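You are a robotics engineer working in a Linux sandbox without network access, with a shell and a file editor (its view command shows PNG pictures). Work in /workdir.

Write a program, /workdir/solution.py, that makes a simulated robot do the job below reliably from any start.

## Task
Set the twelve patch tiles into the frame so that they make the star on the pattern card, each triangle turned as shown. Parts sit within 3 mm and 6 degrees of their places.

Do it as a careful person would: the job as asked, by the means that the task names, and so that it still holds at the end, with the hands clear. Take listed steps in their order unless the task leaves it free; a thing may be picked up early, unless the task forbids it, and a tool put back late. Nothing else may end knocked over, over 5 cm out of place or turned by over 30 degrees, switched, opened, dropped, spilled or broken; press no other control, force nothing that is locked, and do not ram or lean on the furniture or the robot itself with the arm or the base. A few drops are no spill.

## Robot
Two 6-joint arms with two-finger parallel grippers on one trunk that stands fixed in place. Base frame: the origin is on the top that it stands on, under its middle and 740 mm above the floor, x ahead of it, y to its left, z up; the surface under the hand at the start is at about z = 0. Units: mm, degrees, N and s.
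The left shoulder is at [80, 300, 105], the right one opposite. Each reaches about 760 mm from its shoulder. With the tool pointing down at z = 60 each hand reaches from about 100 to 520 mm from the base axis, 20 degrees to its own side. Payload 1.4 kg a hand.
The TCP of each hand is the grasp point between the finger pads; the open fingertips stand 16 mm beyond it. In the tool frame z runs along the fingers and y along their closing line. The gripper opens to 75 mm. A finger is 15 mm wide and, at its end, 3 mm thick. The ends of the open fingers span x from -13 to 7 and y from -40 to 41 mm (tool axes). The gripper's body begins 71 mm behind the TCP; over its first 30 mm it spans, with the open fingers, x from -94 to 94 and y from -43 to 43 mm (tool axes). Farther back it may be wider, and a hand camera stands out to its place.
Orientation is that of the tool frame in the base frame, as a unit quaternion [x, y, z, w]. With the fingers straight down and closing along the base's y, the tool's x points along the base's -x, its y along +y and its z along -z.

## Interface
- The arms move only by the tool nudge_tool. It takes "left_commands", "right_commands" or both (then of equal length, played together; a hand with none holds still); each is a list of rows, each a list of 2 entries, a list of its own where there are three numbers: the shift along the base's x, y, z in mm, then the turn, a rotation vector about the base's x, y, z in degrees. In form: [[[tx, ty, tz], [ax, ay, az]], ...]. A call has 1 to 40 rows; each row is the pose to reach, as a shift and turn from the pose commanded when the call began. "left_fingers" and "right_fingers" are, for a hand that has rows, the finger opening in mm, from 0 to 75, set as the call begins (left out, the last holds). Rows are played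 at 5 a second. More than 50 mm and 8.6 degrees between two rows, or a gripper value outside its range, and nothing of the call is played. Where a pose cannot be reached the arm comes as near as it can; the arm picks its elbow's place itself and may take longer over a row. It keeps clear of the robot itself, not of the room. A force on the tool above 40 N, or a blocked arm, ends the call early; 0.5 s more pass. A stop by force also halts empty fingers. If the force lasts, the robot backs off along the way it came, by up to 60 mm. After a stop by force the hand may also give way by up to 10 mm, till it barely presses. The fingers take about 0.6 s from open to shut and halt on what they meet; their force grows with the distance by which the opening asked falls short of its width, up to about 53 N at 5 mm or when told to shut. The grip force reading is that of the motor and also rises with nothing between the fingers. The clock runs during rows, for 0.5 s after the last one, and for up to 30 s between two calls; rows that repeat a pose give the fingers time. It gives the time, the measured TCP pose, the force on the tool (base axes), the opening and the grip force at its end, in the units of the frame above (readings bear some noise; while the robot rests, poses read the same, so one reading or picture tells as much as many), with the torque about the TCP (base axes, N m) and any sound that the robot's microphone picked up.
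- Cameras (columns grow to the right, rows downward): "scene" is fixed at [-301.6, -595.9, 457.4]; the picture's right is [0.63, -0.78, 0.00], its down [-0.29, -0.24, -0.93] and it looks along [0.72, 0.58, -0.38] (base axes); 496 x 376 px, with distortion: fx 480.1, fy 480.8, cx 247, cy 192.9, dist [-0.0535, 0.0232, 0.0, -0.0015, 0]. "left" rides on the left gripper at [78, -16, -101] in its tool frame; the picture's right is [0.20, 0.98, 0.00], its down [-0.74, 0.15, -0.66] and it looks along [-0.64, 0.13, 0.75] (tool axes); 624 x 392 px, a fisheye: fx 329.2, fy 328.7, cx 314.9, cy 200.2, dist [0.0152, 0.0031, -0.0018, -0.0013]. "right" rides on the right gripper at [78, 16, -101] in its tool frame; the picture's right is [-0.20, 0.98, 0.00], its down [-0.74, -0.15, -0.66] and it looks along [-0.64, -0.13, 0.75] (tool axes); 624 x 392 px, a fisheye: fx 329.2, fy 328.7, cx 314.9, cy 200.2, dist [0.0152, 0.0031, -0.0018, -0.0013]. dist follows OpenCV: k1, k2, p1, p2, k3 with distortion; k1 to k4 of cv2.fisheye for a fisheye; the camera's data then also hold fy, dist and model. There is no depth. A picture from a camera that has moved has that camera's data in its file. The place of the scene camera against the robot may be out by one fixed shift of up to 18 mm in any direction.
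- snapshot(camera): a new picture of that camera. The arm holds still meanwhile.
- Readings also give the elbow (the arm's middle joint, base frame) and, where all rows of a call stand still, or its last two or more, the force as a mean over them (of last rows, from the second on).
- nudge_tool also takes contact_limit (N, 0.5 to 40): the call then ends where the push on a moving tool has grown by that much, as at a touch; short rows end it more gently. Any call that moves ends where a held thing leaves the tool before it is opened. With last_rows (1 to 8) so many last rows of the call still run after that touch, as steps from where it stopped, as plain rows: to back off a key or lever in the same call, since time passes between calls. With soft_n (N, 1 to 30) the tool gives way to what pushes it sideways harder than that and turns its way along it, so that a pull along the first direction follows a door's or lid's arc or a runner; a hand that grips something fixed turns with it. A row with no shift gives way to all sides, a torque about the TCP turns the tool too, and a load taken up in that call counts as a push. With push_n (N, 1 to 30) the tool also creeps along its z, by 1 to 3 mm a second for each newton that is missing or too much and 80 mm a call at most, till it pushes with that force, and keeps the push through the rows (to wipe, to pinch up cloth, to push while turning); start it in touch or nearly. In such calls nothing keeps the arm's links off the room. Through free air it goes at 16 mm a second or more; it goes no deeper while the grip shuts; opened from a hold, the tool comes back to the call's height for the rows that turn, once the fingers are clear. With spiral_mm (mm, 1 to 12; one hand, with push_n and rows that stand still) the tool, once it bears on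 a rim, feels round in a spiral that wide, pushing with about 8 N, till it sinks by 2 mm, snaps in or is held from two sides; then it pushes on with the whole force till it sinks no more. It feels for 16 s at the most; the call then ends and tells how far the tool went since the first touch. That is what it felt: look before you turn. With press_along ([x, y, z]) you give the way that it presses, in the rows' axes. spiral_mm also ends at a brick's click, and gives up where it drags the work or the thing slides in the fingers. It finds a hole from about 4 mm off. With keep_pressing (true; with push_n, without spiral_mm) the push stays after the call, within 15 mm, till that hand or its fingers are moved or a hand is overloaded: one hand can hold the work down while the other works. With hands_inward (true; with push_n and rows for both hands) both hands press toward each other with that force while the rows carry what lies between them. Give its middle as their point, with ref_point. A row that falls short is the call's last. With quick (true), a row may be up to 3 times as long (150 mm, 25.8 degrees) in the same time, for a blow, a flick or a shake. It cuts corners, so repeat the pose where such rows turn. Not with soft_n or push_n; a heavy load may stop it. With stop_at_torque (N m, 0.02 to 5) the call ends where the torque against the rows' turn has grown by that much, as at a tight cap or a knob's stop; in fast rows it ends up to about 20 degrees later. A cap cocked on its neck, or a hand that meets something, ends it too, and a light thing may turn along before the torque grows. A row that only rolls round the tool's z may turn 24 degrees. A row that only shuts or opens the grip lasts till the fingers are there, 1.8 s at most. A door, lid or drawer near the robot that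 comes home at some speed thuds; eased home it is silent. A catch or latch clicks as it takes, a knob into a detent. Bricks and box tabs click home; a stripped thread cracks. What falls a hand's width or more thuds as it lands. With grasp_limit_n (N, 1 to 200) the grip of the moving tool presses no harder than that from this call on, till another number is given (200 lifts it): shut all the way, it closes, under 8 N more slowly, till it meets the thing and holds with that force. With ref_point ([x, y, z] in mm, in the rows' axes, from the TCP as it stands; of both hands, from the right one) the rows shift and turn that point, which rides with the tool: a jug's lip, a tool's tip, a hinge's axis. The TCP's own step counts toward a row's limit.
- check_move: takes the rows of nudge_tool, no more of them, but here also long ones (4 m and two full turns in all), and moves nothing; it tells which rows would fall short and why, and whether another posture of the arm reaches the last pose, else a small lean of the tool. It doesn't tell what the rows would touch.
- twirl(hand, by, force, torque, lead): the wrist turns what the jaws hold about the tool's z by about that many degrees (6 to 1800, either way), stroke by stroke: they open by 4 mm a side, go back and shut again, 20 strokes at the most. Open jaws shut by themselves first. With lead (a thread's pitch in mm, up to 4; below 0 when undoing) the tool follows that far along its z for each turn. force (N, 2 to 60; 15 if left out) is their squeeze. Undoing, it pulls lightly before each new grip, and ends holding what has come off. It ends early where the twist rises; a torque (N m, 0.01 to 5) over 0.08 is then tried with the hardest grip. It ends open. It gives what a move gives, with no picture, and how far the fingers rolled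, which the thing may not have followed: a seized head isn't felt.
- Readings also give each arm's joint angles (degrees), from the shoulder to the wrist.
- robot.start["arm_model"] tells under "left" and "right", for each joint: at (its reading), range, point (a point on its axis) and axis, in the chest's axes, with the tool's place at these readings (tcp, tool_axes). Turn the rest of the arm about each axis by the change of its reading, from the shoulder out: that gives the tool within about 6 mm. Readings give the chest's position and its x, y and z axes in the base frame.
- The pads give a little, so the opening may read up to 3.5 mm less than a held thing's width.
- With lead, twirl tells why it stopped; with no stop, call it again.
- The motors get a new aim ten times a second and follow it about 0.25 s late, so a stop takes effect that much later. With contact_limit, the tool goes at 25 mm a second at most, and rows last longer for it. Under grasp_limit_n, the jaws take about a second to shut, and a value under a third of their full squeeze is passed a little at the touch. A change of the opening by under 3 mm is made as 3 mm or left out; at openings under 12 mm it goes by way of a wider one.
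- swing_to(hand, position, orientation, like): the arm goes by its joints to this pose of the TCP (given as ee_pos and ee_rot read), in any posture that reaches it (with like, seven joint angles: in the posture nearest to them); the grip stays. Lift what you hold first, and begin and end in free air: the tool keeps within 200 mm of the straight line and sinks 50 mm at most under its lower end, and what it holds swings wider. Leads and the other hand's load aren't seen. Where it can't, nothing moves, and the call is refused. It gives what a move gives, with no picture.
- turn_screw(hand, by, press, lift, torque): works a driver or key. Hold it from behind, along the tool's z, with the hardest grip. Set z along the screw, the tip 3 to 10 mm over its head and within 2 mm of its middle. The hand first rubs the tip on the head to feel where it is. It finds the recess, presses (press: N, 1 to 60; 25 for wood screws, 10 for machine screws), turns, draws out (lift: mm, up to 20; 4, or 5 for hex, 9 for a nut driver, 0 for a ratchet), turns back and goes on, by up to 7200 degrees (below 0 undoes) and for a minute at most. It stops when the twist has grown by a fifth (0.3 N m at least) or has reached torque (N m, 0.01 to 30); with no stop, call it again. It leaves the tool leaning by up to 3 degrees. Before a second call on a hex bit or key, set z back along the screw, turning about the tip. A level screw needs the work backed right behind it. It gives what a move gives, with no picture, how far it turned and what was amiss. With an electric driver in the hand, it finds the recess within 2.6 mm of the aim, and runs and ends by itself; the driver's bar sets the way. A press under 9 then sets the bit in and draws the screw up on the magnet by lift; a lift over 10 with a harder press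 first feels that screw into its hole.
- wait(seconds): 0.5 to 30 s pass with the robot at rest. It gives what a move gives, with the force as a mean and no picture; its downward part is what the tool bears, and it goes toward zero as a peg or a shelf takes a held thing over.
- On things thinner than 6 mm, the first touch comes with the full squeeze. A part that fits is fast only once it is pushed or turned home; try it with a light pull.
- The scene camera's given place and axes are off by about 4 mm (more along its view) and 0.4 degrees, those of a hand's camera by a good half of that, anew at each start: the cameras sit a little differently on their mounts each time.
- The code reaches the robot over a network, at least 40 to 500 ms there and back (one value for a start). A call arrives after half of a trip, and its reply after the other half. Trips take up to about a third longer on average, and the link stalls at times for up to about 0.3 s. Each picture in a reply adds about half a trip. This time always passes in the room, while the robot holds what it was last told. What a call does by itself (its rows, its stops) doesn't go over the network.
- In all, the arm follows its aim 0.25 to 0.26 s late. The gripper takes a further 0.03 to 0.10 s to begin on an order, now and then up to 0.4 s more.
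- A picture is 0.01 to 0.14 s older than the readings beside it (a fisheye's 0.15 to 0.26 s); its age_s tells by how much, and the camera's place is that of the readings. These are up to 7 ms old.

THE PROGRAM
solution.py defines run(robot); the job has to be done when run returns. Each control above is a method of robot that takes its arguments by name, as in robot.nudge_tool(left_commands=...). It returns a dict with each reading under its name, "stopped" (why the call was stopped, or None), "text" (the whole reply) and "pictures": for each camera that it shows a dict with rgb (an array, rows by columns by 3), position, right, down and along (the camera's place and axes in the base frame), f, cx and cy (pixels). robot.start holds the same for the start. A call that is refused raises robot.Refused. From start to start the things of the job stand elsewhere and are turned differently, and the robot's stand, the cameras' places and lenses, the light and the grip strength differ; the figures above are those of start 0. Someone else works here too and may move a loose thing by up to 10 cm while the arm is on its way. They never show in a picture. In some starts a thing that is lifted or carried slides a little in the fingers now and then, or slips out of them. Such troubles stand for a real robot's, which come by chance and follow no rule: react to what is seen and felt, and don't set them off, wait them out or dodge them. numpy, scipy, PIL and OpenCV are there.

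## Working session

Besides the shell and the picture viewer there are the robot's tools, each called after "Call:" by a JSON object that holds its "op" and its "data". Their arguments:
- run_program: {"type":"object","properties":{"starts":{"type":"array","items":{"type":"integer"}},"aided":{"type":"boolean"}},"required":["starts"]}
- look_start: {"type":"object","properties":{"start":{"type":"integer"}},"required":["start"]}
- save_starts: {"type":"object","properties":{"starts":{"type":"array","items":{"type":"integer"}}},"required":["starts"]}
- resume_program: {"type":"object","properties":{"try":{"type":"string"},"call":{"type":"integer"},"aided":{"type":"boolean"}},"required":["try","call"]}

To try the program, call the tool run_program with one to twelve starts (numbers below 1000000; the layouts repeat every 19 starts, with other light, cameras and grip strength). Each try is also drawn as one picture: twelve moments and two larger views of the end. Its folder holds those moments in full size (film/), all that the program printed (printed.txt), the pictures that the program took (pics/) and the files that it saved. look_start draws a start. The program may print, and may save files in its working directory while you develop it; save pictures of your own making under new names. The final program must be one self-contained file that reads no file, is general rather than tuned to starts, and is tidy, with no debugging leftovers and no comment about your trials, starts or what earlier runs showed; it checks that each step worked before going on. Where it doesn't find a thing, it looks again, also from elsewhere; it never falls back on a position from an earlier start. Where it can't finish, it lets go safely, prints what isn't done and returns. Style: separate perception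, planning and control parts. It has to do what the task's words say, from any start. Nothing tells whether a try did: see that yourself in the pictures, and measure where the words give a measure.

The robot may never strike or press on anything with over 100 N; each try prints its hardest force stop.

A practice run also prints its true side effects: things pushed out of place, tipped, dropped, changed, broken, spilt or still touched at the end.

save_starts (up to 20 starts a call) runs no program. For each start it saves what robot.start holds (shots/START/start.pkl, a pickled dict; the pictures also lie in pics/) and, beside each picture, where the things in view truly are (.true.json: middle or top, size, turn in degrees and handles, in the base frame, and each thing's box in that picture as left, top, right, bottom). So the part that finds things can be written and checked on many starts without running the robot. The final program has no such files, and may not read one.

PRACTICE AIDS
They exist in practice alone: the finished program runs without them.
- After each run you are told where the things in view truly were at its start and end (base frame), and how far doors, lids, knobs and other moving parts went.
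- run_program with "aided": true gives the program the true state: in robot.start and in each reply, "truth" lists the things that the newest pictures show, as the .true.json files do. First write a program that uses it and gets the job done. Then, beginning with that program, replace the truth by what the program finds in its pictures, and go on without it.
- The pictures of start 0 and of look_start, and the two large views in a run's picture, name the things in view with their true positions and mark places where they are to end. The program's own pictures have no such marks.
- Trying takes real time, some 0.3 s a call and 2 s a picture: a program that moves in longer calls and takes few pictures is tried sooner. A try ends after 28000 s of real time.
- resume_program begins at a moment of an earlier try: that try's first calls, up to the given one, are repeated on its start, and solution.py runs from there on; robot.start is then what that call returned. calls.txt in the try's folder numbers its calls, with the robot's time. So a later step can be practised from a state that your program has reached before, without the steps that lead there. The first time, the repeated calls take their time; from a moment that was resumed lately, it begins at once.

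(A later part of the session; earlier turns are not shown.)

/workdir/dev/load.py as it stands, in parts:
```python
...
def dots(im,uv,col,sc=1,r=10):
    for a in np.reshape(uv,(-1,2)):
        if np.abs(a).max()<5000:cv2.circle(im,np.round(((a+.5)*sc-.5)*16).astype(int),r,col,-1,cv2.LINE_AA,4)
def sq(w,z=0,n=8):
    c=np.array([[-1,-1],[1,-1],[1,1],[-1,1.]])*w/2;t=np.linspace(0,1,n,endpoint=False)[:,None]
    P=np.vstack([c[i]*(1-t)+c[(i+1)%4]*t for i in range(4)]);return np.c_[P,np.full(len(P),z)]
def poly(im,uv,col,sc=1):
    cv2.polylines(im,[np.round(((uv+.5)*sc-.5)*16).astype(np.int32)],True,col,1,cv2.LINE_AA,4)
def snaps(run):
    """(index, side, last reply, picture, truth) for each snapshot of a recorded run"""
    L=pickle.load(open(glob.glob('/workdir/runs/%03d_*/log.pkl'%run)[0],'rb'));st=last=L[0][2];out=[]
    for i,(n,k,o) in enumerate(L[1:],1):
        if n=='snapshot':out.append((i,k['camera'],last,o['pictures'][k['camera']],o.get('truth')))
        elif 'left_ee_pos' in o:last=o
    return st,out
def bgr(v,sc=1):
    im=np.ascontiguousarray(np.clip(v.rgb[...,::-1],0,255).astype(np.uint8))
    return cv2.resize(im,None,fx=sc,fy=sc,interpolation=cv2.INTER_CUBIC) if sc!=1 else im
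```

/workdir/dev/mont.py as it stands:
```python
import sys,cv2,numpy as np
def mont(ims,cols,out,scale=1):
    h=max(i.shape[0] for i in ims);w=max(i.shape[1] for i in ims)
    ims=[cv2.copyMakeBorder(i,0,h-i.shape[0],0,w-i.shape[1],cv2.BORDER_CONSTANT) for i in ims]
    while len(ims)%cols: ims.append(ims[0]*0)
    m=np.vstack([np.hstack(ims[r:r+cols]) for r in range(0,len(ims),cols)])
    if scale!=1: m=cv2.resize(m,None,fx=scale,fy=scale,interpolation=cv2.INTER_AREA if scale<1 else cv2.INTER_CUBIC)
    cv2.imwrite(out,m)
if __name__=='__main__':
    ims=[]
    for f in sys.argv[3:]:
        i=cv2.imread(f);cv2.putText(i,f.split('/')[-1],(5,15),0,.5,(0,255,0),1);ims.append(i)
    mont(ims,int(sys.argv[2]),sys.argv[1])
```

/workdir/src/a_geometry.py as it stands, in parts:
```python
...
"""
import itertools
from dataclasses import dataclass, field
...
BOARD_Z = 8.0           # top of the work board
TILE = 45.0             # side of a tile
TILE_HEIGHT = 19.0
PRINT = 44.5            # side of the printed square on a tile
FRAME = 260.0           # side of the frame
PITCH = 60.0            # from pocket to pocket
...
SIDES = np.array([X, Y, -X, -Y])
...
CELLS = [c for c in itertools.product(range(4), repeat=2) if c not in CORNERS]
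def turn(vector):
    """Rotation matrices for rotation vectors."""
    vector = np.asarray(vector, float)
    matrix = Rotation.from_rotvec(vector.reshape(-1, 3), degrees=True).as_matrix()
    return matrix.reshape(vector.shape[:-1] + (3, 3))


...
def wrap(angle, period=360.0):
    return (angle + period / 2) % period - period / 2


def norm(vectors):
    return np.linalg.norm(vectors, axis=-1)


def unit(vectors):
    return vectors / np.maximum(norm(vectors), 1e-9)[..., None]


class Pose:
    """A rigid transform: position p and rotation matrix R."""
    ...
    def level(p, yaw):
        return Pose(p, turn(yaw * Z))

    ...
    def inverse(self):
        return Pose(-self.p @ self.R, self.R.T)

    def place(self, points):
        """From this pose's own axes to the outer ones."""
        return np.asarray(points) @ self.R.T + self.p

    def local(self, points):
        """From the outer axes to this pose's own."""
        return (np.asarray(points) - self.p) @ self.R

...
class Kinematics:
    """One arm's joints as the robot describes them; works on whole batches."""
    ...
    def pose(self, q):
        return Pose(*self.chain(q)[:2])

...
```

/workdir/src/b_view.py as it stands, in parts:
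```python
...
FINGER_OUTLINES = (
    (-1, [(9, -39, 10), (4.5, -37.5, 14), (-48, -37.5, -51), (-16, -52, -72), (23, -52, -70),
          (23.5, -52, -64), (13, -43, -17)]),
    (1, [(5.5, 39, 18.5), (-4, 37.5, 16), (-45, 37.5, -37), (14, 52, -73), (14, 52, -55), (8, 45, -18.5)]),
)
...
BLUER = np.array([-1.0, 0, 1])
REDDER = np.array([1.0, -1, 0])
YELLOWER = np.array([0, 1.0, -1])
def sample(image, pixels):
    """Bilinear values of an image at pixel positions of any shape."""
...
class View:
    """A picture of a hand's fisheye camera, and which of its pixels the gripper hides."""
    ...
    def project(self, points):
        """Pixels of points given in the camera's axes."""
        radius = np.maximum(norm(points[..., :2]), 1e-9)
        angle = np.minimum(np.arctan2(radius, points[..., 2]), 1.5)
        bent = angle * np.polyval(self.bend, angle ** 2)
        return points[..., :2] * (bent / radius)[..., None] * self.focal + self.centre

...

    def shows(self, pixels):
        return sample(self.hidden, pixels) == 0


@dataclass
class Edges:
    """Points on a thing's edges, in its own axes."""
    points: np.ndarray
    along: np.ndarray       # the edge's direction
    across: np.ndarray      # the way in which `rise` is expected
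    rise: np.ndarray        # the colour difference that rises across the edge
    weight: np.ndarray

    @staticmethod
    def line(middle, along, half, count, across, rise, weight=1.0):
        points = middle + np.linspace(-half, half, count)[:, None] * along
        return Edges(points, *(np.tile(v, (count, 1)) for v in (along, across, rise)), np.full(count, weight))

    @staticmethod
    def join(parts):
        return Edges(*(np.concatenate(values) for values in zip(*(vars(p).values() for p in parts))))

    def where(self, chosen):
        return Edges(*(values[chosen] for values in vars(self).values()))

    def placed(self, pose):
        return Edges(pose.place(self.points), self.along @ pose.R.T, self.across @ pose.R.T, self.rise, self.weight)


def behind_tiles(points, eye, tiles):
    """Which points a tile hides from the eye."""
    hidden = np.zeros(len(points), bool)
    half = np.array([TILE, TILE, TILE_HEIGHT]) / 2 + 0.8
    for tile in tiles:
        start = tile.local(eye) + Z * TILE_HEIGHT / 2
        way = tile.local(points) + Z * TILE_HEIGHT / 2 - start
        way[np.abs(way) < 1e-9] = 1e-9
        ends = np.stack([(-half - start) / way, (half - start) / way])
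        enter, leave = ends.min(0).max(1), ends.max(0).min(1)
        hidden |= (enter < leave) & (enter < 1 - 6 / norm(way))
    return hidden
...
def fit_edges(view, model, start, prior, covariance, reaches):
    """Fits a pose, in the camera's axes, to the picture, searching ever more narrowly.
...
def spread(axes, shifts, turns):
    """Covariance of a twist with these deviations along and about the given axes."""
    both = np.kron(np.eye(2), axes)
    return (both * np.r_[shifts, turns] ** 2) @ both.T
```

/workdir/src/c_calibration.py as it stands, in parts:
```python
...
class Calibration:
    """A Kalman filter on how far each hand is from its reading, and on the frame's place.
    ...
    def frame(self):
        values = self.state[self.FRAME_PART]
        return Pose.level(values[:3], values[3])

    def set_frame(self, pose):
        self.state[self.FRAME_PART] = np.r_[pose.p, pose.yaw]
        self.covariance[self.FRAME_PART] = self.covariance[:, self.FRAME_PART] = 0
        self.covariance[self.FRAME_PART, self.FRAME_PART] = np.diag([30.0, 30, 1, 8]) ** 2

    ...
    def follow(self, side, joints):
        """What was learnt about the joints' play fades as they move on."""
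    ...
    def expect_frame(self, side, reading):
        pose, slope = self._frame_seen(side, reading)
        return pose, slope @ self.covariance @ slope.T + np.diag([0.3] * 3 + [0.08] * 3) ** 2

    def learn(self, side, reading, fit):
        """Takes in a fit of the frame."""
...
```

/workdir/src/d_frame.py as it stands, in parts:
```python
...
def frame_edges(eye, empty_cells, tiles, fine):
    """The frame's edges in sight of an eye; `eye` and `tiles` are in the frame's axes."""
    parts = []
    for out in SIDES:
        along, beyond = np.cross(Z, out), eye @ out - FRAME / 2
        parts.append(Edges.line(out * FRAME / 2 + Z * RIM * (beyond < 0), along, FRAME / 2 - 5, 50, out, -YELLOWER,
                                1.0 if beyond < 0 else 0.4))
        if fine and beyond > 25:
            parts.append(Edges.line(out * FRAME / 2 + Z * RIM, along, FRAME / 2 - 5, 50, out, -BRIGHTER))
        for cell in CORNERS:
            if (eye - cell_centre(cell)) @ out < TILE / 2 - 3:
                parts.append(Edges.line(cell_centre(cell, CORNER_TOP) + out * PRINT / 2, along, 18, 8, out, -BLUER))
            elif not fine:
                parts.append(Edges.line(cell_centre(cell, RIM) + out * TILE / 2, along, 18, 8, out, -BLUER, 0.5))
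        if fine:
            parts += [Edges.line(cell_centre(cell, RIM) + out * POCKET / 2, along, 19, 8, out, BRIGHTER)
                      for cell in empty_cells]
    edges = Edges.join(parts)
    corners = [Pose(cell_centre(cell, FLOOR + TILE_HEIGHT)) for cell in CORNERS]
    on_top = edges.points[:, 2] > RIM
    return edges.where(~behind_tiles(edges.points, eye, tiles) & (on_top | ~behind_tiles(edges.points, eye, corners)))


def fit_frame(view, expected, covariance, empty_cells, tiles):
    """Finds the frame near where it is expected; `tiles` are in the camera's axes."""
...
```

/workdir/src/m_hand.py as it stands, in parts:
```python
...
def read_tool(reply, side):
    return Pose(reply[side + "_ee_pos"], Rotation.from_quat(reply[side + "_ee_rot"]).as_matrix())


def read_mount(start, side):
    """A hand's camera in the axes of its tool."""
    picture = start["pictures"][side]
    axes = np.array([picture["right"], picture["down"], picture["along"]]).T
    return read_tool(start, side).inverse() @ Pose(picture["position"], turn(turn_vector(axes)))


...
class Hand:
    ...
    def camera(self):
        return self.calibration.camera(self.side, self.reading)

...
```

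View /tmp/m.png

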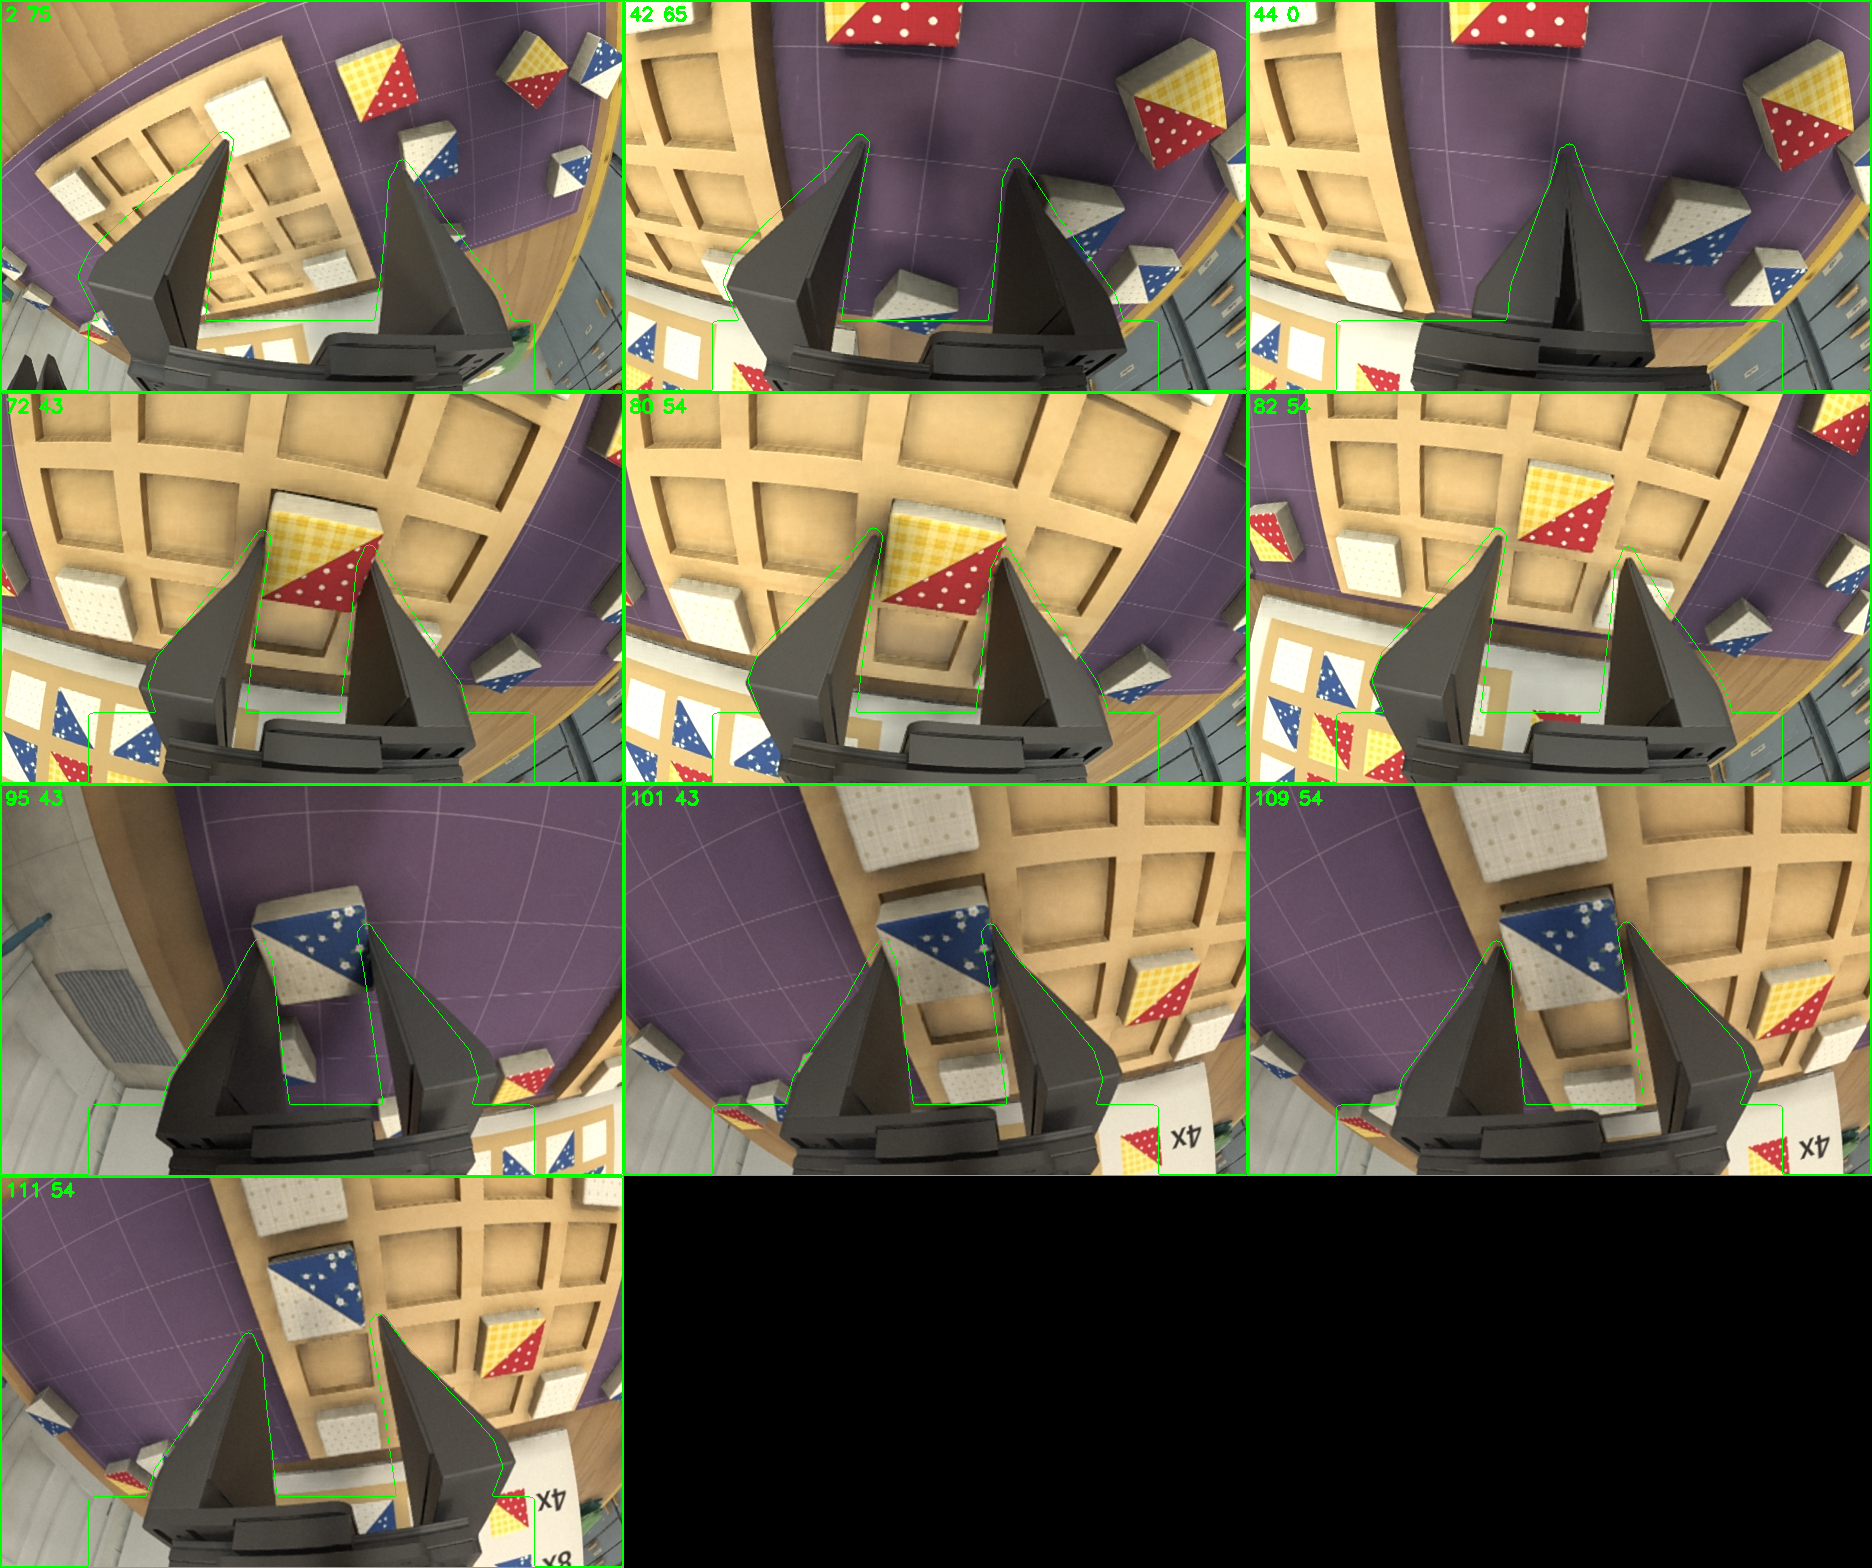

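```bash
cd /workdir/dev && cat > t5.py <<'EOF'
from load import *
st,S=snaps(5);mounts={h:read_mount(st,h) for h in('left','right')}
ims=[]
for i,h,last,pic,tr in S:
    if i in(70,72,78,99,101,107):
        v=View(pic,mounts[h],43);ims.append(bgr(v,3.5)[int(85*3.5):int(235*3.5),int(235*3.5):int(395*3.5)])
mont(ims,3,'/tmp/m.png')
# knuckles
from scipy.optimize import least_squares
m=mounts['left'];v=View(S[0][3],m,75)
for side,obs in((-1,{75:(90,285),64.9:(104,285),53.5:(124,290),43.3:(139,294),0:(225,303)}),(1,{75:(499,305),53.5:(478,300),43.3:(463,298),0:(388,297)}),(-1,{75:(97,270),43.3:(148,272),0:(230,283)})):
    r=least_squares(lambda p:np.concatenate([v.project(m.local(p-side*Y*(75-o)/2))-uv for o,uv in obs.items()]),[10,side*55,-60.]);print(r.x,r.fun)
EOF
python3 t5.py
```

```text
[  4.44 -61.83 -60.42] [-0.97 -4.32  0.94 -0.25 -0.17 -0.69  2.51 -0.69 -1.82  5.72]
[ 13.46  53.49 -57.09] [ 3.91 -3.51 -2.86  0.99 -2.33  2.55  1.39 -0.24]
[  5.21 -61.39 -54.63] [ 0.75 -7.52  1.21  1.94 -1.44  5.28]
```

View /tmp/m.png

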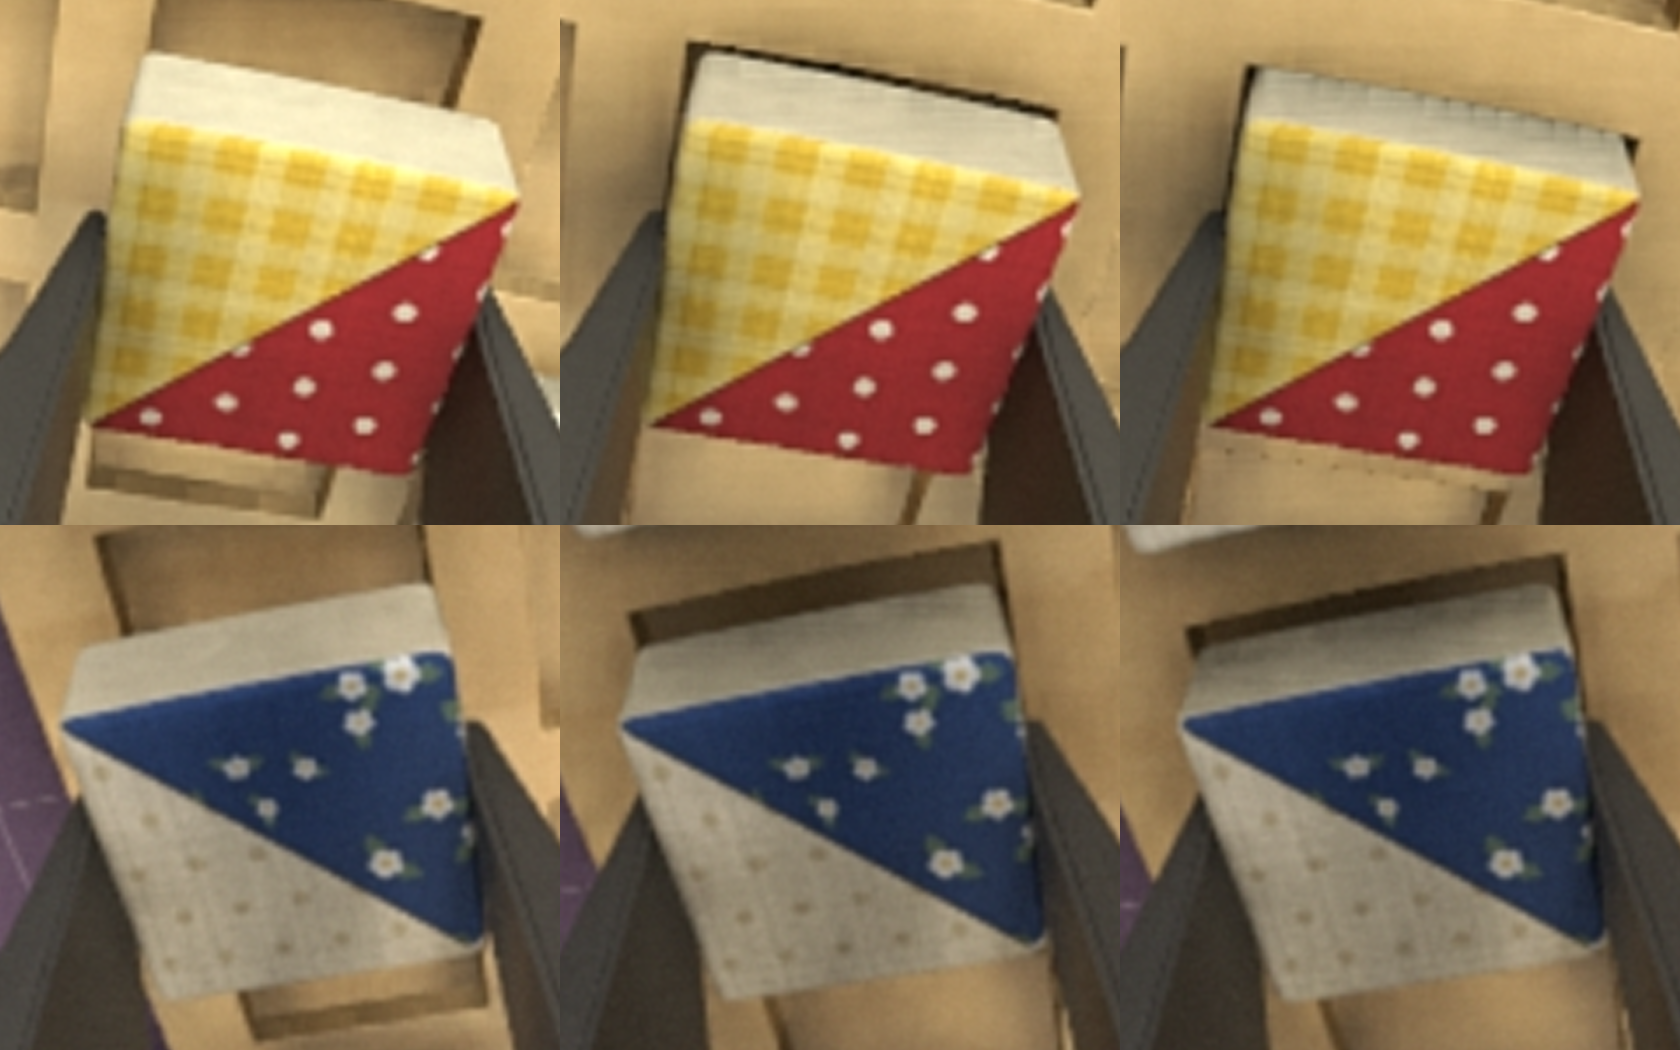

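```bash
cd /workdir && python3 - <<'EOF'
import re
p='src/b_view.py';s=open(p).read()
s=s.replace('''    (-1, [(9, -39, 10), (4.5, -37.5, 14), (-48, -37.5, -51), (-16, -52, -72), (23, -52, -70),
          (23.5, -52, -64), (13, -43, -17)]),
    (1, [(5.5, 39, 18.5), (-4, 37.5, 16), (-45, 37.5, -37), (14, 52, -73), (14, 52, -55), (8, 45, -18.5)]),''',
'''    (-1, [(9, -39, 10), (4.5, -37.5, 14), (-48, -37.5, -51), (-16, -52, -72), (4.5, -62, -62),
          (5.5, -61.5, -53), (13, -43, -17)]),
    (1, [(5.5, 39, 18.5), (-4, 37.5, 16), (-45, 37.5, -37), (14, 54, -73), (14, 53.5, -55), (8, 45, -18.5)]),''')
s=s.replace('''    def shows(self, pixels):
        return sample(self.hidden, pixels) == 0
''','''    def shows(self, pixels):
        return sample(self.hidden, pixels) == 0

    def unmasked(self):
        """The same view for things that lie before the fingers."""
        view = copy.copy(self)
        view.hidden = np.pad(np.zeros_like(self.hidden)[2:-2, 2:-2], 2, constant_values=1)
        return view

    def colours(self, points):
        """The colours at points given in the camera's axes, and which of them are in sight."""
        pixels = self.project(points)
        return sample(self.rgb, pixels), self.shows(pixels) & (points[..., 2] > 0)


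class Map:
    """A square of a plane as a view shows it, seen squarely; `plane` is in the camera's axes."""

    def __init__(self, view, plane, half, step):
        self.plane, self.step = plane, step
        ticks = np.arange(-half, half + step / 2, step)
        self.points = np.stack(np.meshgrid(ticks, ticks, [0.0], indexing="ij"), -1)[:, :, 0]
        seen = plane.place(self.points)
        self.rgb, self.shown = view.colours(seen)
        self.shown &= np.abs(unit(seen) @ plane.R[:, 2]) > 0.4

    def window(self, half, yaw):
        """The points of a filter's window, in the axes of a thing with this yaw."""
        ticks = np.arange(-round(half / self.step), round(half / self.step) + 1) * self.step
        return np.stack(np.meshgrid(ticks, ticks, [0.0], indexing="ij"), -1)[:, :, 0] @ turn(yaw * Z)

    def match(self, values, kernel):
        return cv2.filter2D((values * self.shown).astype(np.float32), -1, kernel.astype(np.float32),
                            borderType=cv2.BORDER_CONSTANT)

    def peaks(self, scores, yaws, floor, apart):
        """Poses at which the scores, one layer a yaw, are highest; the best comes first."""
        best, poses = np.max(scores, 0), []
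        while best.max() > floor:
            at = np.unravel_index(best.argmax(), best.shape)
            yaw = yaws[np.argmax([layer[at] for layer in scores])]
            poses.append(self.plane @ Pose.level(self.points[at], yaw))
            best[norm(self.points - self.points[at]) < apart] = floor
        return poses
''')
open(p,'w').write(s)
p='src/a_geometry.py';s=open(p).read()
s=s.replace('import itertools','import copy\nimport itertools')
open(p,'w').write(s)
EOF
cat > src/e_tiles.py <<'EOF'
# =============================================================================
# Perception: tiles
# =============================================================================

COLOURS = ("blue", "red")
PRINT = {"blue": 44.0, "red": 44.8}     # side of the printed square
TILE_SPREAD = spread(np.eye(3), (6, 6, 8), (6, 6, 10))


@dataclass(eq=False)
class Tile:
    """The pose's origin is the middle of the top; the dark triangle has the corner (+x, +y)."""
    colour: str
    pose: Pose
    quality: float = 0.0


def dark_print(rgb, colour):
    """Which of these picture colours are those of a dark triangle."""
    r, g, b = np.moveaxis(rgb, -1, 0)
    light = rgb.mean(-1) + 15
    if colour == "red":
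        return r - np.maximum(g, b) > 0.62 * light
    return (b - r > 0.36 * light) & (g - r > 0.06 * light) & (b - g > 0.12 * light)


def inset(points):
    """How far points of a tile's top lie inside its dark triangle."""
    x, y = points[..., 0], points[..., 1]
    return np.minimum((x + y) / np.sqrt(2), TILE / 2 - np.maximum(x, y))


def find_triangles(area, colour):
    """Rough poses of the dark triangles on a map."""
    dark = dark_print(area.rgb, colour) & area.shown
    if dark.sum() * area.step ** 2 < 300:
        return []
    yaws, scores = np.arange(0, 360, 15), []
    for yaw in yaws:
        depth = inset(area.window(40, yaw))
        inside = depth > 0
        scores.append(area.match(dark, (inside - 1.0 * (depth > -8) * (depth < -1.5)) / inside.sum()))
    return area.peaks(scores, yaws, 0.45, 32)


def tile_edges(colour, eye, on_frame):
    """A tile's edges in sight of an eye in the tile's axes."""
    dark = BLUER if colour == "blue" else REDDER
    ground = np.array([0.5, 0, -1.0]) if on_frame else -Y
    parts = [Edges.line(0 * Z, unit(X - Y), 26, 20, unit(X + Y), dark)]
    for out in SIDES:
        along, facing = np.cross(Z, out), eye @ out > TILE / 2
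        if out.sum() > 0:
            parts.append(Edges.line(out * PRINT[colour] / 2, along, 17, 14, out, -dark))
        elif colour == "red":
            parts.append(Edges.line(out * PRINT[colour] / 2, along, 17, 14, out, -YELLOWER, 0.5))
        elif not facing:
            parts.append(Edges.line(out * OUTLINE / 2, along, 17, 14, out, ground, 0.5))
    return Edges.join(parts)


def looks_like_tile(view, pose, colour):
    """The share of the top that is in sight; 0 if its colours are not a tile's."""
    ticks = np.linspace(-19, 19, 12)
    points = np.array([(x, y, 0) for x in ticks for y in ticks if x + y > 4])
    (dark, dark_shown), (light, light_shown) = (view.colours(pose.place(sign * points)) for sign in (1, -1))
    if dark_shown.mean() < 0.5 or light_shown.mean() < 0.25:
        return 0.0
    dark, light = dark[dark_shown], light[light_shown]
    right = (dark_print(dark, colour).mean() > 0.55 and dark_print(light, colour).mean() < 0.1
             and np.median(light[:, 1]) > 1.4 * np.median(dark[:, 1]))
    return right * (dark_shown.mean() + light_shown.mean()) / 2


def fit_tile(view, colour, start, prior, covariance, on_frame, reaches=(9, 6, 4, 2.5, 2)):
    """A tile near `start`, in the camera's axes, or None."""
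    fit = fit_edges(view, lambda pose, _: tile_edges(colour, pose.inverse().p, on_frame),
                    start, prior, covariance, reaches)
    shown = looks_like_tile(view, fit.pose, colour)
    if fit.matched < 28 or fit.share < 0.55 or not shown:
        return None
    return Tile(colour, fit.pose, fit.share * shown)


def find_tiles(view, camera, frame):
    """The tiles that lie in sight, in the base's axes."""
    back = camera.inverse()
    ahead = camera.p + 150 * camera.R[:, 2]
    area = Map(view, back @ Pose([ahead[0], ahead[1], BOARD_Z + TILE_HEIGHT + 5]), 330, 2.5)
    tiles = []
    for colour in COLOURS:
        for rough in find_triangles(area, colour):
            on_frame = np.abs(frame.local(camera.place(rough.p))[:2]).max() < FRAME / 2
            covariance = spread(rough.R, (8, 8, 10), (8, 8, 10))
            tile = fit_tile(view, colour, rough, rough, covariance, on_frame)
            if tile:
                tiles.append(Tile(colour, camera @ tile.pose, tile.quality))
    return tiles
EOF
python3 - <<'EOF'
p='/workdir/src/a_geometry.py';s=open(p).read()
s=s.replace("PRINT = 44.5            # side of the printed square on a tile\n","OUTLINE = 44.8          # side of a tile's top as its rounded edges show it\n")
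open(p,'w').write(s)
p='/workdir/src/d_frame.py';s=open(p).read()
s=s.replace("PRINT / 2","OUTLINE / 2").replace("27.6 ","27.3 ")
open(p,'w').write(s)
EOF
cd dev && cat > t6.py <<'EOF'
from load import *
import time
st,S=snaps(5);H=('left','right');mounts={h:read_mount(st,h) for h in H}
kin={h:Kinematics(st,h) for h in H};cal=Calibration(kin,mounts);cal.set_frame(Pose([345,30,8]));cal.covariance[60:,60:]=np.eye(4)*.1
ims=[]
for i,h,last,pic,tr in S:
    if 6<i<38:continue
    rd=read_tool(last,h);cal.follow(h,np.array(last[h+'_joint angles'])[kin[h].used])
    v=View(pic,mounts[h],last[h+'_gripper_width'])
    ex,cov=cal.expect_frame(h,rd);f=fit_frame(v,ex,cov,CELLS,[])
    if f.share>.7 and f.matched>200:cal.learn(h,rd,f)
    cam=cal.camera(h,rd);t=time.time();tiles=find_tiles(v,cam,cal.frame);t=time.time()-t
    print(i,h,f.matched,round(f.share,2),'t',round(t,2))
    im=bgr(v)
    for a in tiles:
        T=min((x for x in tr if a.colour in x['name']),key=lambda x:norm(np.array(x['centre'])-a.pose.p))
        print('    ',a.colour,a.pose.p,round(a.quality,2),'err',a.pose.place(-9.5*Z)-T['centre'],'yaw',round(wrap(a.pose.yaw-T['yaw']),1),'tilt',round(a.pose.tilt,1),T['tilt'],'d',round(norm(a.pose.p-cam.p)))
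        P=cam.inverse()@a.pose;poly(im,v.project(P.place(sq(45))),(0,255,0));dots(im,v.project(P.place([15,15,0])),(0,255,0),r=30)
    if i in(2,4,40,62,64,85,87,91,111,113,133,82):ims.append(im)
mont(ims,3,'/tmp/m.png')
EOF
python3 t6.py
```

```text
2 left 473 0.88 t 0.28
     blue [337.89 235.41  28.88] 0.86 err [-1.7  -0.51  1.4 ] yaw -177.6 tilt 3.6 0 d 265
     blue [405.94 385.5   30.76] 1.0 err [-5.18 -3.55  3.26] yaw -179.8 tilt 0.8 0 d 365
     blue [297.74 409.72  28.67] 1.0 err [-1.26 -1.19  1.17] yaw -179.7 tilt 0.5 0 d 326
     red [265.33 210.27  25.21] 0.96 err [ 0.24  0.04 -2.28] yaw 179.7 tilt 1.5 0 d 227
     red [290.23 337.12  24.38] 0.96 err [ 1.08  2.21 -3.12] yaw -180.0 tilt 1.1 0 d 281
4 left 487 0.95 t 0.25
     blue [459.4  233.64  24.59] 0.96 err [ 2.08  0.17 -2.89] yaw -177.3 tilt 3.7 0 d 246
6 left 423 0.98 t 0.25
     blue [336.57 233.91  28.87] 1.0 err [-2.74 -2.8   1.4 ] yaw 177.5 tilt 4.7 0 d 242
     red [265.24 210.59  25.26] 0.95 err [ 0.05  0.49 -2.24] yaw -179.7 tilt 1.3 0 d 205
     red [ 412.86 -137.3    30.26] 0.64 err [-17.36  27.43   2.77] yaw -47.9 tilt 2.1 0 d 314
38 left 423 0.98 t 0.25
     blue [335.79 233.04  29.68] 1.0 err [-3.52 -3.7   2.21] yaw 177.2 tilt 4.9 0 d 240
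     red [265.07 210.44  25.37] 0.95 err [-0.14  0.33 -2.13] yaw -179.7 tilt 1.4 0 d 204
     red [ 409.   -134.04   32.55] 0.69 err [-21.15  30.66   5.05] yaw -47.5 tilt 2.0 0 d 309
40 left 295 0.97 t 0.26
     blue [297.83 406.31  30.87] 1.0 err [-1.17 -4.82  3.37] yaw 179.5 tilt 0.8 0 d 238
     blue [407.73 386.52  29.95] 1.0 err [-3.35 -2.54  2.45] yaw -179.9 tilt 0.6 0 d 266
     blue [455.23 233.58  28.96] 0.98 err [-2.23 -0.46  1.47] yaw -179.4 tilt 2.7 0 d 247
     red [289.18 336.74  24.53] 0.93 err [ 0.1   1.82 -2.96] yaw 180.0 tilt 0.7 0 d 194
42 left 204 0.95 t 0.24
     blue [405.52 384.68  30.48] 0.91 err [-5.57 -4.42  2.98] yaw 179.9 tilt 0.8 0 d 242
     red [289.08 337.14  24.97] 0.93 err [ 0.01  2.24 -2.53] yaw 180.0 tilt 0.7 0 d 161
44 left 251 0.94 t 0.25
     blue [369.59 310.08  24.09] 0.94 err [ 2.37  3.13 -3.41] yaw -178.8 tilt 1.3 0 d 178
     blue [405.89 384.81  29.86] 1.0 err [-5.24 -4.27  2.36] yaw 179.9 tilt 0.9 0 d 242
     red [289.24 337.13  24.85] 0.92 err [ 0.17  2.2  -2.65] yaw 179.9 tilt 0.6 0 d 160
46 left 347 0.98 t 0.25
     blue [366.62 309.72  25.94] 0.9 err [-0.53  2.09 -1.54] yaw 177.9 tilt 3.9 0 d 206
     blue [407.29 387.45  29.61] 1.0 err [-3.84 -1.6   2.11] yaw -179.9 tilt 0.8 0 d 267
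     blue [297.03 406.11  31.65] 1.0 err [-1.99 -5.05  4.16] yaw 179.5 tilt 1.0 0 d 237
     red [288.52 337.16  25.06] 0.93 err [-0.59  2.2  -2.44] yaw 180.0 tilt 0.7 0 d 193
48 left 431 0.99 t 0.26
     blue [361.68 302.48  30.5 ] 1.0 err [-5.62 -5.22  3.03] yaw 176.8 tilt 4.6 0 d 279
     blue [403.02 377.53  31.61] 1.0 err [ -8.25 -11.67   4.12] yaw -179.6 tilt 2.0 0 d 354
     blue [448.91 225.73  32.23] 0.82 err [-8.88 -7.83  4.77] yaw -173.4 tilt 5.5 0 d 287
     red [264.93 210.27  25.35] 0.96 err [-0.35  0.07 -2.14] yaw -179.6 tilt 2.0 0 d 189
     red [289.66 337.43  23.65] 0.86 err [ 0.85  2.31 -3.85] yaw 179.1 tilt 1.3 0 d 286
50 left 386 0.98 t 0.24
     blue [360.53 301.05  31.01] 1.0 err [-6.78 -6.59  3.53] yaw 177.1 tilt 4.2 0 d 264
     red [264.92 210.34  25.31] 0.97 err [-0.31  0.21 -2.19] yaw -179.7 tilt 1.6 0 d 169
56 left 363 0.96 t 0.24
     blue [360.17 300.63  30.95] 0.98 err [-7.07 -6.93  3.47] yaw 177.1 tilt 3.7 0 d 259
     red [264.97 210.29  25.46] 0.97 err [-0.29  0.16 -2.04] yaw -179.6 tilt 1.7 0 d 162
58 left 325 0.96 t 0.25
     blue [360.49 300.89  30.59] 0.98 err [-6.76 -6.65  3.11] yaw 177.5 tilt 3.6 0 d 259
     red [264.87 210.41  25.16] 0.95 err [-0.34  0.31 -2.33] yaw -179.4 tilt 1.4 0 d 162
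60 left 426 0.98 t 0.25
     blue [363.25 303.69  30.09] 1.0 err [-4.03 -3.95  2.61] yaw 177.4 tilt 4.2 0 d 287
     blue [405.22 380.3   31.26] 0.98 err [-5.99 -8.91  3.76] yaw -179.6 tilt 1.7 0 d 362
     red [265.07 210.31  25.32] 0.97 err [-0.16  0.16 -2.17] yaw -179.8 tilt 1.6 0 d 200
     red [289.38 336.31  24.95] 1.0 err [ 0.41  1.27 -2.55] yaw 179.8 tilt 0.3 0 d 292
62 left 265 0.89 t 0.26
     blue [405.55 389.93  32.52] 0.92 err [-5.58  1.01  5.02] yaw 179.7 tilt 0.9 0 d 236
     blue [297.87 412.37  30.95] 0.93 err [-1.64  1.3   3.47] yaw -180.0 tilt 3.1 0 d 170
     blue [367.1  309.43  27.62] 0.92 err [-0.02  2.48  0.12] yaw -179.9 tilt 0.8 0 d 222
     red [289.41 336.85  27.64] 0.93 err [-0.05  1.68  0.15] yaw 179.1 tilt 3.0 0 d 172
     red [265.35 208.22  24.16] 0.86 err [ 0.32 -1.77 -3.34] yaw 179.8 tilt 0.2 0 d 235
64 left 203 0.83 t 0.25
     blue [296.89 412.32  30.95] 0.83 err [-2.63  1.25  3.46] yaw -179.9 tilt 3.2 0 d 132
     blue [403.3  389.92  32.01] 0.63 err [-7.81  0.95  4.51] yaw 179.9 tilt 0.6 0 d 210
     red [289.37 336.96  26.96] 0.71 err [ 0.05  1.75 -0.54] yaw 179.5 tilt 2.3 0 d 135
66 left 216 0.81 t 0.25
     blue [297.02 412.08  30.72] 0.82 err [-2.49  1.02  3.24] yaw -180.0 tilt 3.1 0 d 132
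     blue [411.04 390.87  27.67] 0.99 err [0.19 1.91 0.17] yaw -179.8 tilt 0.9 0 d 218
     red [265.06 209.97  26.04] 0.96 err [ 0.05 -0.01 -1.46] yaw 179.9 tilt 0.1 0 d 207
     red [289.1  337.55  27.48] 0.8 err [ 0.25  2.92 -0.01] yaw -178.2 tilt 2.4 0 d 134
68 left 310 0.89 t 0.25
     blue [410.68 390.88  28.69] 0.99 err [-0.22  1.98  1.19] yaw -179.7 tilt 0.8 0 d 242
     blue [297.7  412.46  31.37] 0.91 err [-1.85  1.39  3.88] yaw -179.9 tilt 3.3 0 d 169
     red [265.08 210.23  26.06] 0.96 err [ 0.19  0.33 -1.44] yaw -179.9 tilt 0.9 0 d 233
     red [317.88 310.46  27.24] 0.64 err [ 29.39 -25.41 -43.21] yaw 177.5 tilt 6.1 0 d 193
70 left 324 0.92 t 0.27
     blue [451.5  228.24  30.87] 1.0 err [-6.04 -6.08  3.39] yaw 179.9 tilt 3.8 0 d 283
72 left 313 0.94 t 0.24
     blue [449.76 227.56  31.08] 1.0 err [-7.68 -6.79  3.6 ] yaw 179.1 tilt 3.4 0 d 269
     red [392.49  60.15  25.75] 0.8 err [ 18.91   0.74 -21.72] yaw -176.2 tilt 4.9 1 d 161
78 left 304 0.94 t 0.23
     red [375.19  60.99  35.31] 0.8 err [ 0.02  1.35 -2.18] yaw -177.8 tilt 2.4 1 d 135
80 left 287 0.9 t 0.22
     red [375.49  60.97  34.4 ] 0.82 err [ 0.47  0.27 -3.07] yaw 178.2 tilt 4.2 0 d 135
82 left 322 0.9 t 0.28
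     blue [362.48 297.8   32.7 ] 0.95 err [-5.   -9.88  5.24] yaw 178.4 tilt 5.0 0 d 307
     blue [452.13 229.45  30.4 ] 0.98 err [-5.37 -4.95  2.93] yaw 178.7 tilt 3.9 0 d 292
     blue [ 589.52 -135.32   37.82] 0.81 err [122.05 117.94  10.75] yaw 51.6 tilt 17.3 0 d 377
     red [375.78  60.08  33.19] 0.93 err [ 0.73 -0.32 -4.3 ] yaw -179.8 tilt 2.4 0 d 179
     red [264.16 214.52  20.9 ] 0.74 err [-1.07  4.66 -6.6 ] yaw -179.5 tilt 1.6 0 d 244
     red [ 428.55 -161.91   28.75] 0.95 err [-1.94  3.07  1.27] yaw 178.5 tilt 2.9 0 d 294
85 right 447 0.87 t 0.26
     blue [ 300.6  -319.82   27.54] 1.0 err [-0.41  1.24  0.04] yaw -179.0 tilt 0.4 0 d 309
     blue [ 462.97 -248.58   30.95] 1.0 err [-7.3   3.52  3.45] yaw -179.9 tilt 1.7 0 d 374
     blue [ 375.44 -347.7    29.77] 1.0 err [-3.03  3.57  2.29] yaw 178.7 tilt 3.2 0 d 363
     red [262.25 202.1   30.82] 1.0 err [-3.06 -7.99  3.32] yaw -178.6 tilt 1.9 0 d 389
     red [ 484.73 -316.4    32.91] 0.97 err [-10.53   6.71   5.42] yaw 180.0 tilt 1.7 0 d 418
87 right 462 0.91 t 0.31
     blue [635.32 -87.33  30.23] 0.63 err [166.08 163.53   2.83] yaw 62.5 tilt 8.3 0 d 384
     blue [596.35 -12.61  29.64] 0.61 err [127.99 238.04   2.38] yaw 47.3 tilt 12.9 0 d 370
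     blue [ 605.98 -132.76   29.25] 0.73 err [139.53 120.54   2.54] yaw -147.0 tilt 23.5 0 d 355
     blue [624.75 -43.63  32.48] 0.61 err [156.55 211.55   5.71] yaw -166.6 tilt 22.6 0 d 383
     red [375.59  61.82  34.02] 0.95 err [ 0.4   1.73 -3.48] yaw -179.1 tilt 1.3 0 d 281
     red [ 431.51 -165.     23.99] 0.96 err [ 1.41  0.17 -3.51] yaw -179.7 tilt 1.2 0 d 228
89 right 382 0.95 t 0.12
91 right 127 0.98 t 0.27
     blue [ 302.18 -321.93   25.51] 0.95 err [ 0.97 -0.66 -1.98] yaw -179.0 tilt 2.1 0 d 173
     blue [ 372.9  -349.74   32.29] 0.87 err [-6.04  0.65  4.86] yaw 174.2 tilt 6.8 0 d 213
     red [ 494.58 -323.27   25.34] 0.88 err [-0.55 -0.1  -2.16] yaw -178.7 tilt 1.3 0 d 313
93 right 58 0.87 t 0.13
     blue [ 301.48 -321.56   25.93] 0.78 err [ 0.23 -0.24 -1.56] yaw -178.8 tilt 2.5 0 d 134
95 right 59 0.86 t 0.13
     blue [ 302.31 -320.77   24.55] 0.8 err [ 1.3  -2.05 -2.95] yaw 178.7 tilt 1.7 0 d 135
97 right 130 0.98 t 0.27
     red [ 494.32 -324.13   25.17] 0.83 err [-0.88 -0.96 -2.32] yaw -178.7 tilt 1.6 0 d 312
     red [ 428.49 -167.81   25.52] 0.9 err [-1.66 -2.99 -1.98] yaw 179.8 tilt 1.4 0 d 297
99 right 329 0.82 t 0.26
     blue [313.07 -62.3   39.12] 0.71 err [ -4.67  -2.37 -33.38] yaw 44.9 tilt 1.6 0 d 159
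     red [375.47  60.59  34.73] 0.91 err [ 0.41  0.4  -2.76] yaw -179.6 tilt 1.2 0 d 225
101 right 279 0.78 t 0.26
     blue [320.1  -62.17  41.67] 0.92 err [ 3.41 -2.19 -4.82] yaw -179.9 tilt 1.9 0 d 140
     red [375.18  60.51  35.07] 0.8 err [ 0.16  0.36 -2.43] yaw -179.6 tilt 0.9 0 d 210
107 right 273 0.79 t 0.25
     blue [320.15 -62.32  37.72] 0.92 err [ 3.71 -1.3  -5.76] yaw -179.7 tilt 3.4 1 d 140
     red [375.21  60.49  34.94] 0.79 err [ 0.2   0.34 -2.55] yaw -179.7 tilt 0.9 0 d 209
109 right 267 0.8 t 0.27
     blue [314.52 -60.92  39.26] 0.85 err [-0.03  0.89 -1.1 ] yaw -178.2 tilt 10.1 10 d 131
     red [375.11  60.27  35.3 ] 0.8 err [ 0.09  0.14 -2.2 ] yaw -179.6 tilt 0.8 0 d 205
111 right 369 0.85 t 0.26
     blue [314.22 -60.36  40.15] 0.97 err [-0.63  0.1  -0.27] yaw -179.6 tilt 7.5 10 d 171
     red [375.69  60.59  34.54] 0.88 err [ 0.61  0.4  -2.95] yaw -179.5 tilt 1.3 0 d 236
     red [ 486.83 -312.93   31.7 ] 0.96 err [-8.51 10.07  4.2 ] yaw 179.3 tilt 2.0 0 d 399
113 right 164 0.96 t 0.3
     blue [ 402.9  -349.63   29.82] 0.57 err [24.7   1.79  2.33] yaw 46.7 tilt 2.8 0 d 247
     blue [ 468.78 -248.61   29.42] 0.82 err [-1.37  3.67  1.92] yaw -179.9 tilt 1.9 0 d 210
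     blue [ 586.86 -110.76   32.34] 0.41 err [116.39 142.31   4.91] yaw 65.5 tilt 7.1 0 d 281
     red [ 496.37 -320.93   26.88] 1.0 err [ 1.08  2.04 -0.61] yaw 179.6 tilt 1.8 0 d 265
     red [ 432.49 -164.35   23.66] 0.92 err [ 2.47  0.75 -3.84] yaw -179.4 tilt 0.6 0 d 174
115 right 110 0.99 t 0.14
     red [ 494.2  -319.19   27.5 ] 1.0 err [-1.02  3.8   0.  ] yaw 179.8 tilt 1.3 0 d 240
     red [ 431.41 -164.32   24.39] 0.89 err [ 1.35  0.88 -3.11] yaw -179.2 tilt 1.3 0 d 135
117 right 120 1.0 t 0.26
     blue [ 466.87 -247.61   29.39] 0.87 err [-3.28  4.6   1.89] yaw -179.9 tilt 1.6 0 d 179
     red [ 494.18 -319.2    27.81] 1.0 err [-1.03  3.77  0.31] yaw 179.6 tilt 1.3 0 d 240
     red [ 432.3  -164.31   23.05] 0.76 err [ 2.51  0.55 -4.45] yaw 179.5 tilt 1.5 0 d 137
119 right 171 0.99 t 0.27
     blue [ 470.9  -250.96   27.05] 1.0 err [ 0.85  1.08 -0.45] yaw -179.7 tilt 0.4 0 d 213
     blue [ 402.13 -348.92   32.6 ] 0.59 err [24.23  2.25  5.1 ] yaw 46.3 tilt 1.2 0 d 244
     red [ 496.34 -321.77   27.37] 0.99 err [ 1.08  1.18 -0.12] yaw 179.6 tilt 1.6 0 d 265
121 right 281 0.81 t 0.28
     blue [315.49 -60.74  38.06] 0.9 err [ 0.28 -0.84 -2.41] yaw 178.5 tilt 4.8 10 d 160
     blue [ 465.04 -243.7    30.36] 1.0 err [-5.01  8.34  2.86] yaw 179.9 tilt 0.4 0 d 342
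     red [375.5   60.34  34.31] 0.83 err [ 0.31  0.05 -3.18] yaw -179.1 tilt 2.1 0 d 169
123 right 265 0.81 t 0.26
     blue [315.19 -60.25  39.25] 0.84 err [ 0.23 -0.21 -1.2 ] yaw 179.1 tilt 6.3 10 d 137
     red [375.65  60.32  34.24] 0.78 err [ 0.59  0.15 -3.26] yaw -179.3 tilt 1.1 0 d 149
     red [377.33  -1.39  40.73] 0.79 err [ 2.46 -1.72 -5.77] yaw 179.2 tilt 2.1 0 d 138
129 right 258 0.84 t 0.26
     blue [315.13 -60.08  39.29] 0.82 err [ 0.31 -0.06 -1.14] yaw 179.6 tilt 7.1 10 d 129
     red [375.62  60.46  34.24] 0.76 err [ 0.57  0.26 -3.26] yaw -179.2 tilt 1.2 0 d 141
     red [377.79  -0.83  32.07] 0.74 err [ 2.91 -1.04 -5.43] yaw 179.4 tilt 1.5 0 d 138
131 right 257 0.82 t 0.26
     blue [315.06 -59.98  39.4 ] 0.83 err [ 0.18  0.05 -1.04] yaw 179.4 tilt 6.8 10 d 129
     red [375.83  61.13  34.04] 0.7 err [ 0.84  0.67 -3.45] yaw 180.0 tilt 2.8 0 d 142
     red [376.76  -0.15  33.77] 0.87 err [ 1.74  0.2  -3.72] yaw -178.8 tilt 2.1 0 d 136
133 right 297 0.83 t 0.27
     blue [315.25 -60.22  38.97] 0.88 err [ 0.11 -0.22 -1.49] yaw 178.9 tilt 5.2 10 d 162
     blue [ 465.47 -243.67   30.49] 0.98 err [-4.6   8.37  2.99] yaw 180.0 tilt 0.5 0 d 344
     red [375.35  60.57  34.25] 0.83 err [ 0.16  0.3  -3.24] yaw -179.2 tilt 2.0 0 d 174
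     red [376.75   0.26  33.25] 0.92 err [ 1.68  0.37 -4.25] yaw -179.5 tilt 0.8 0 d 170
```

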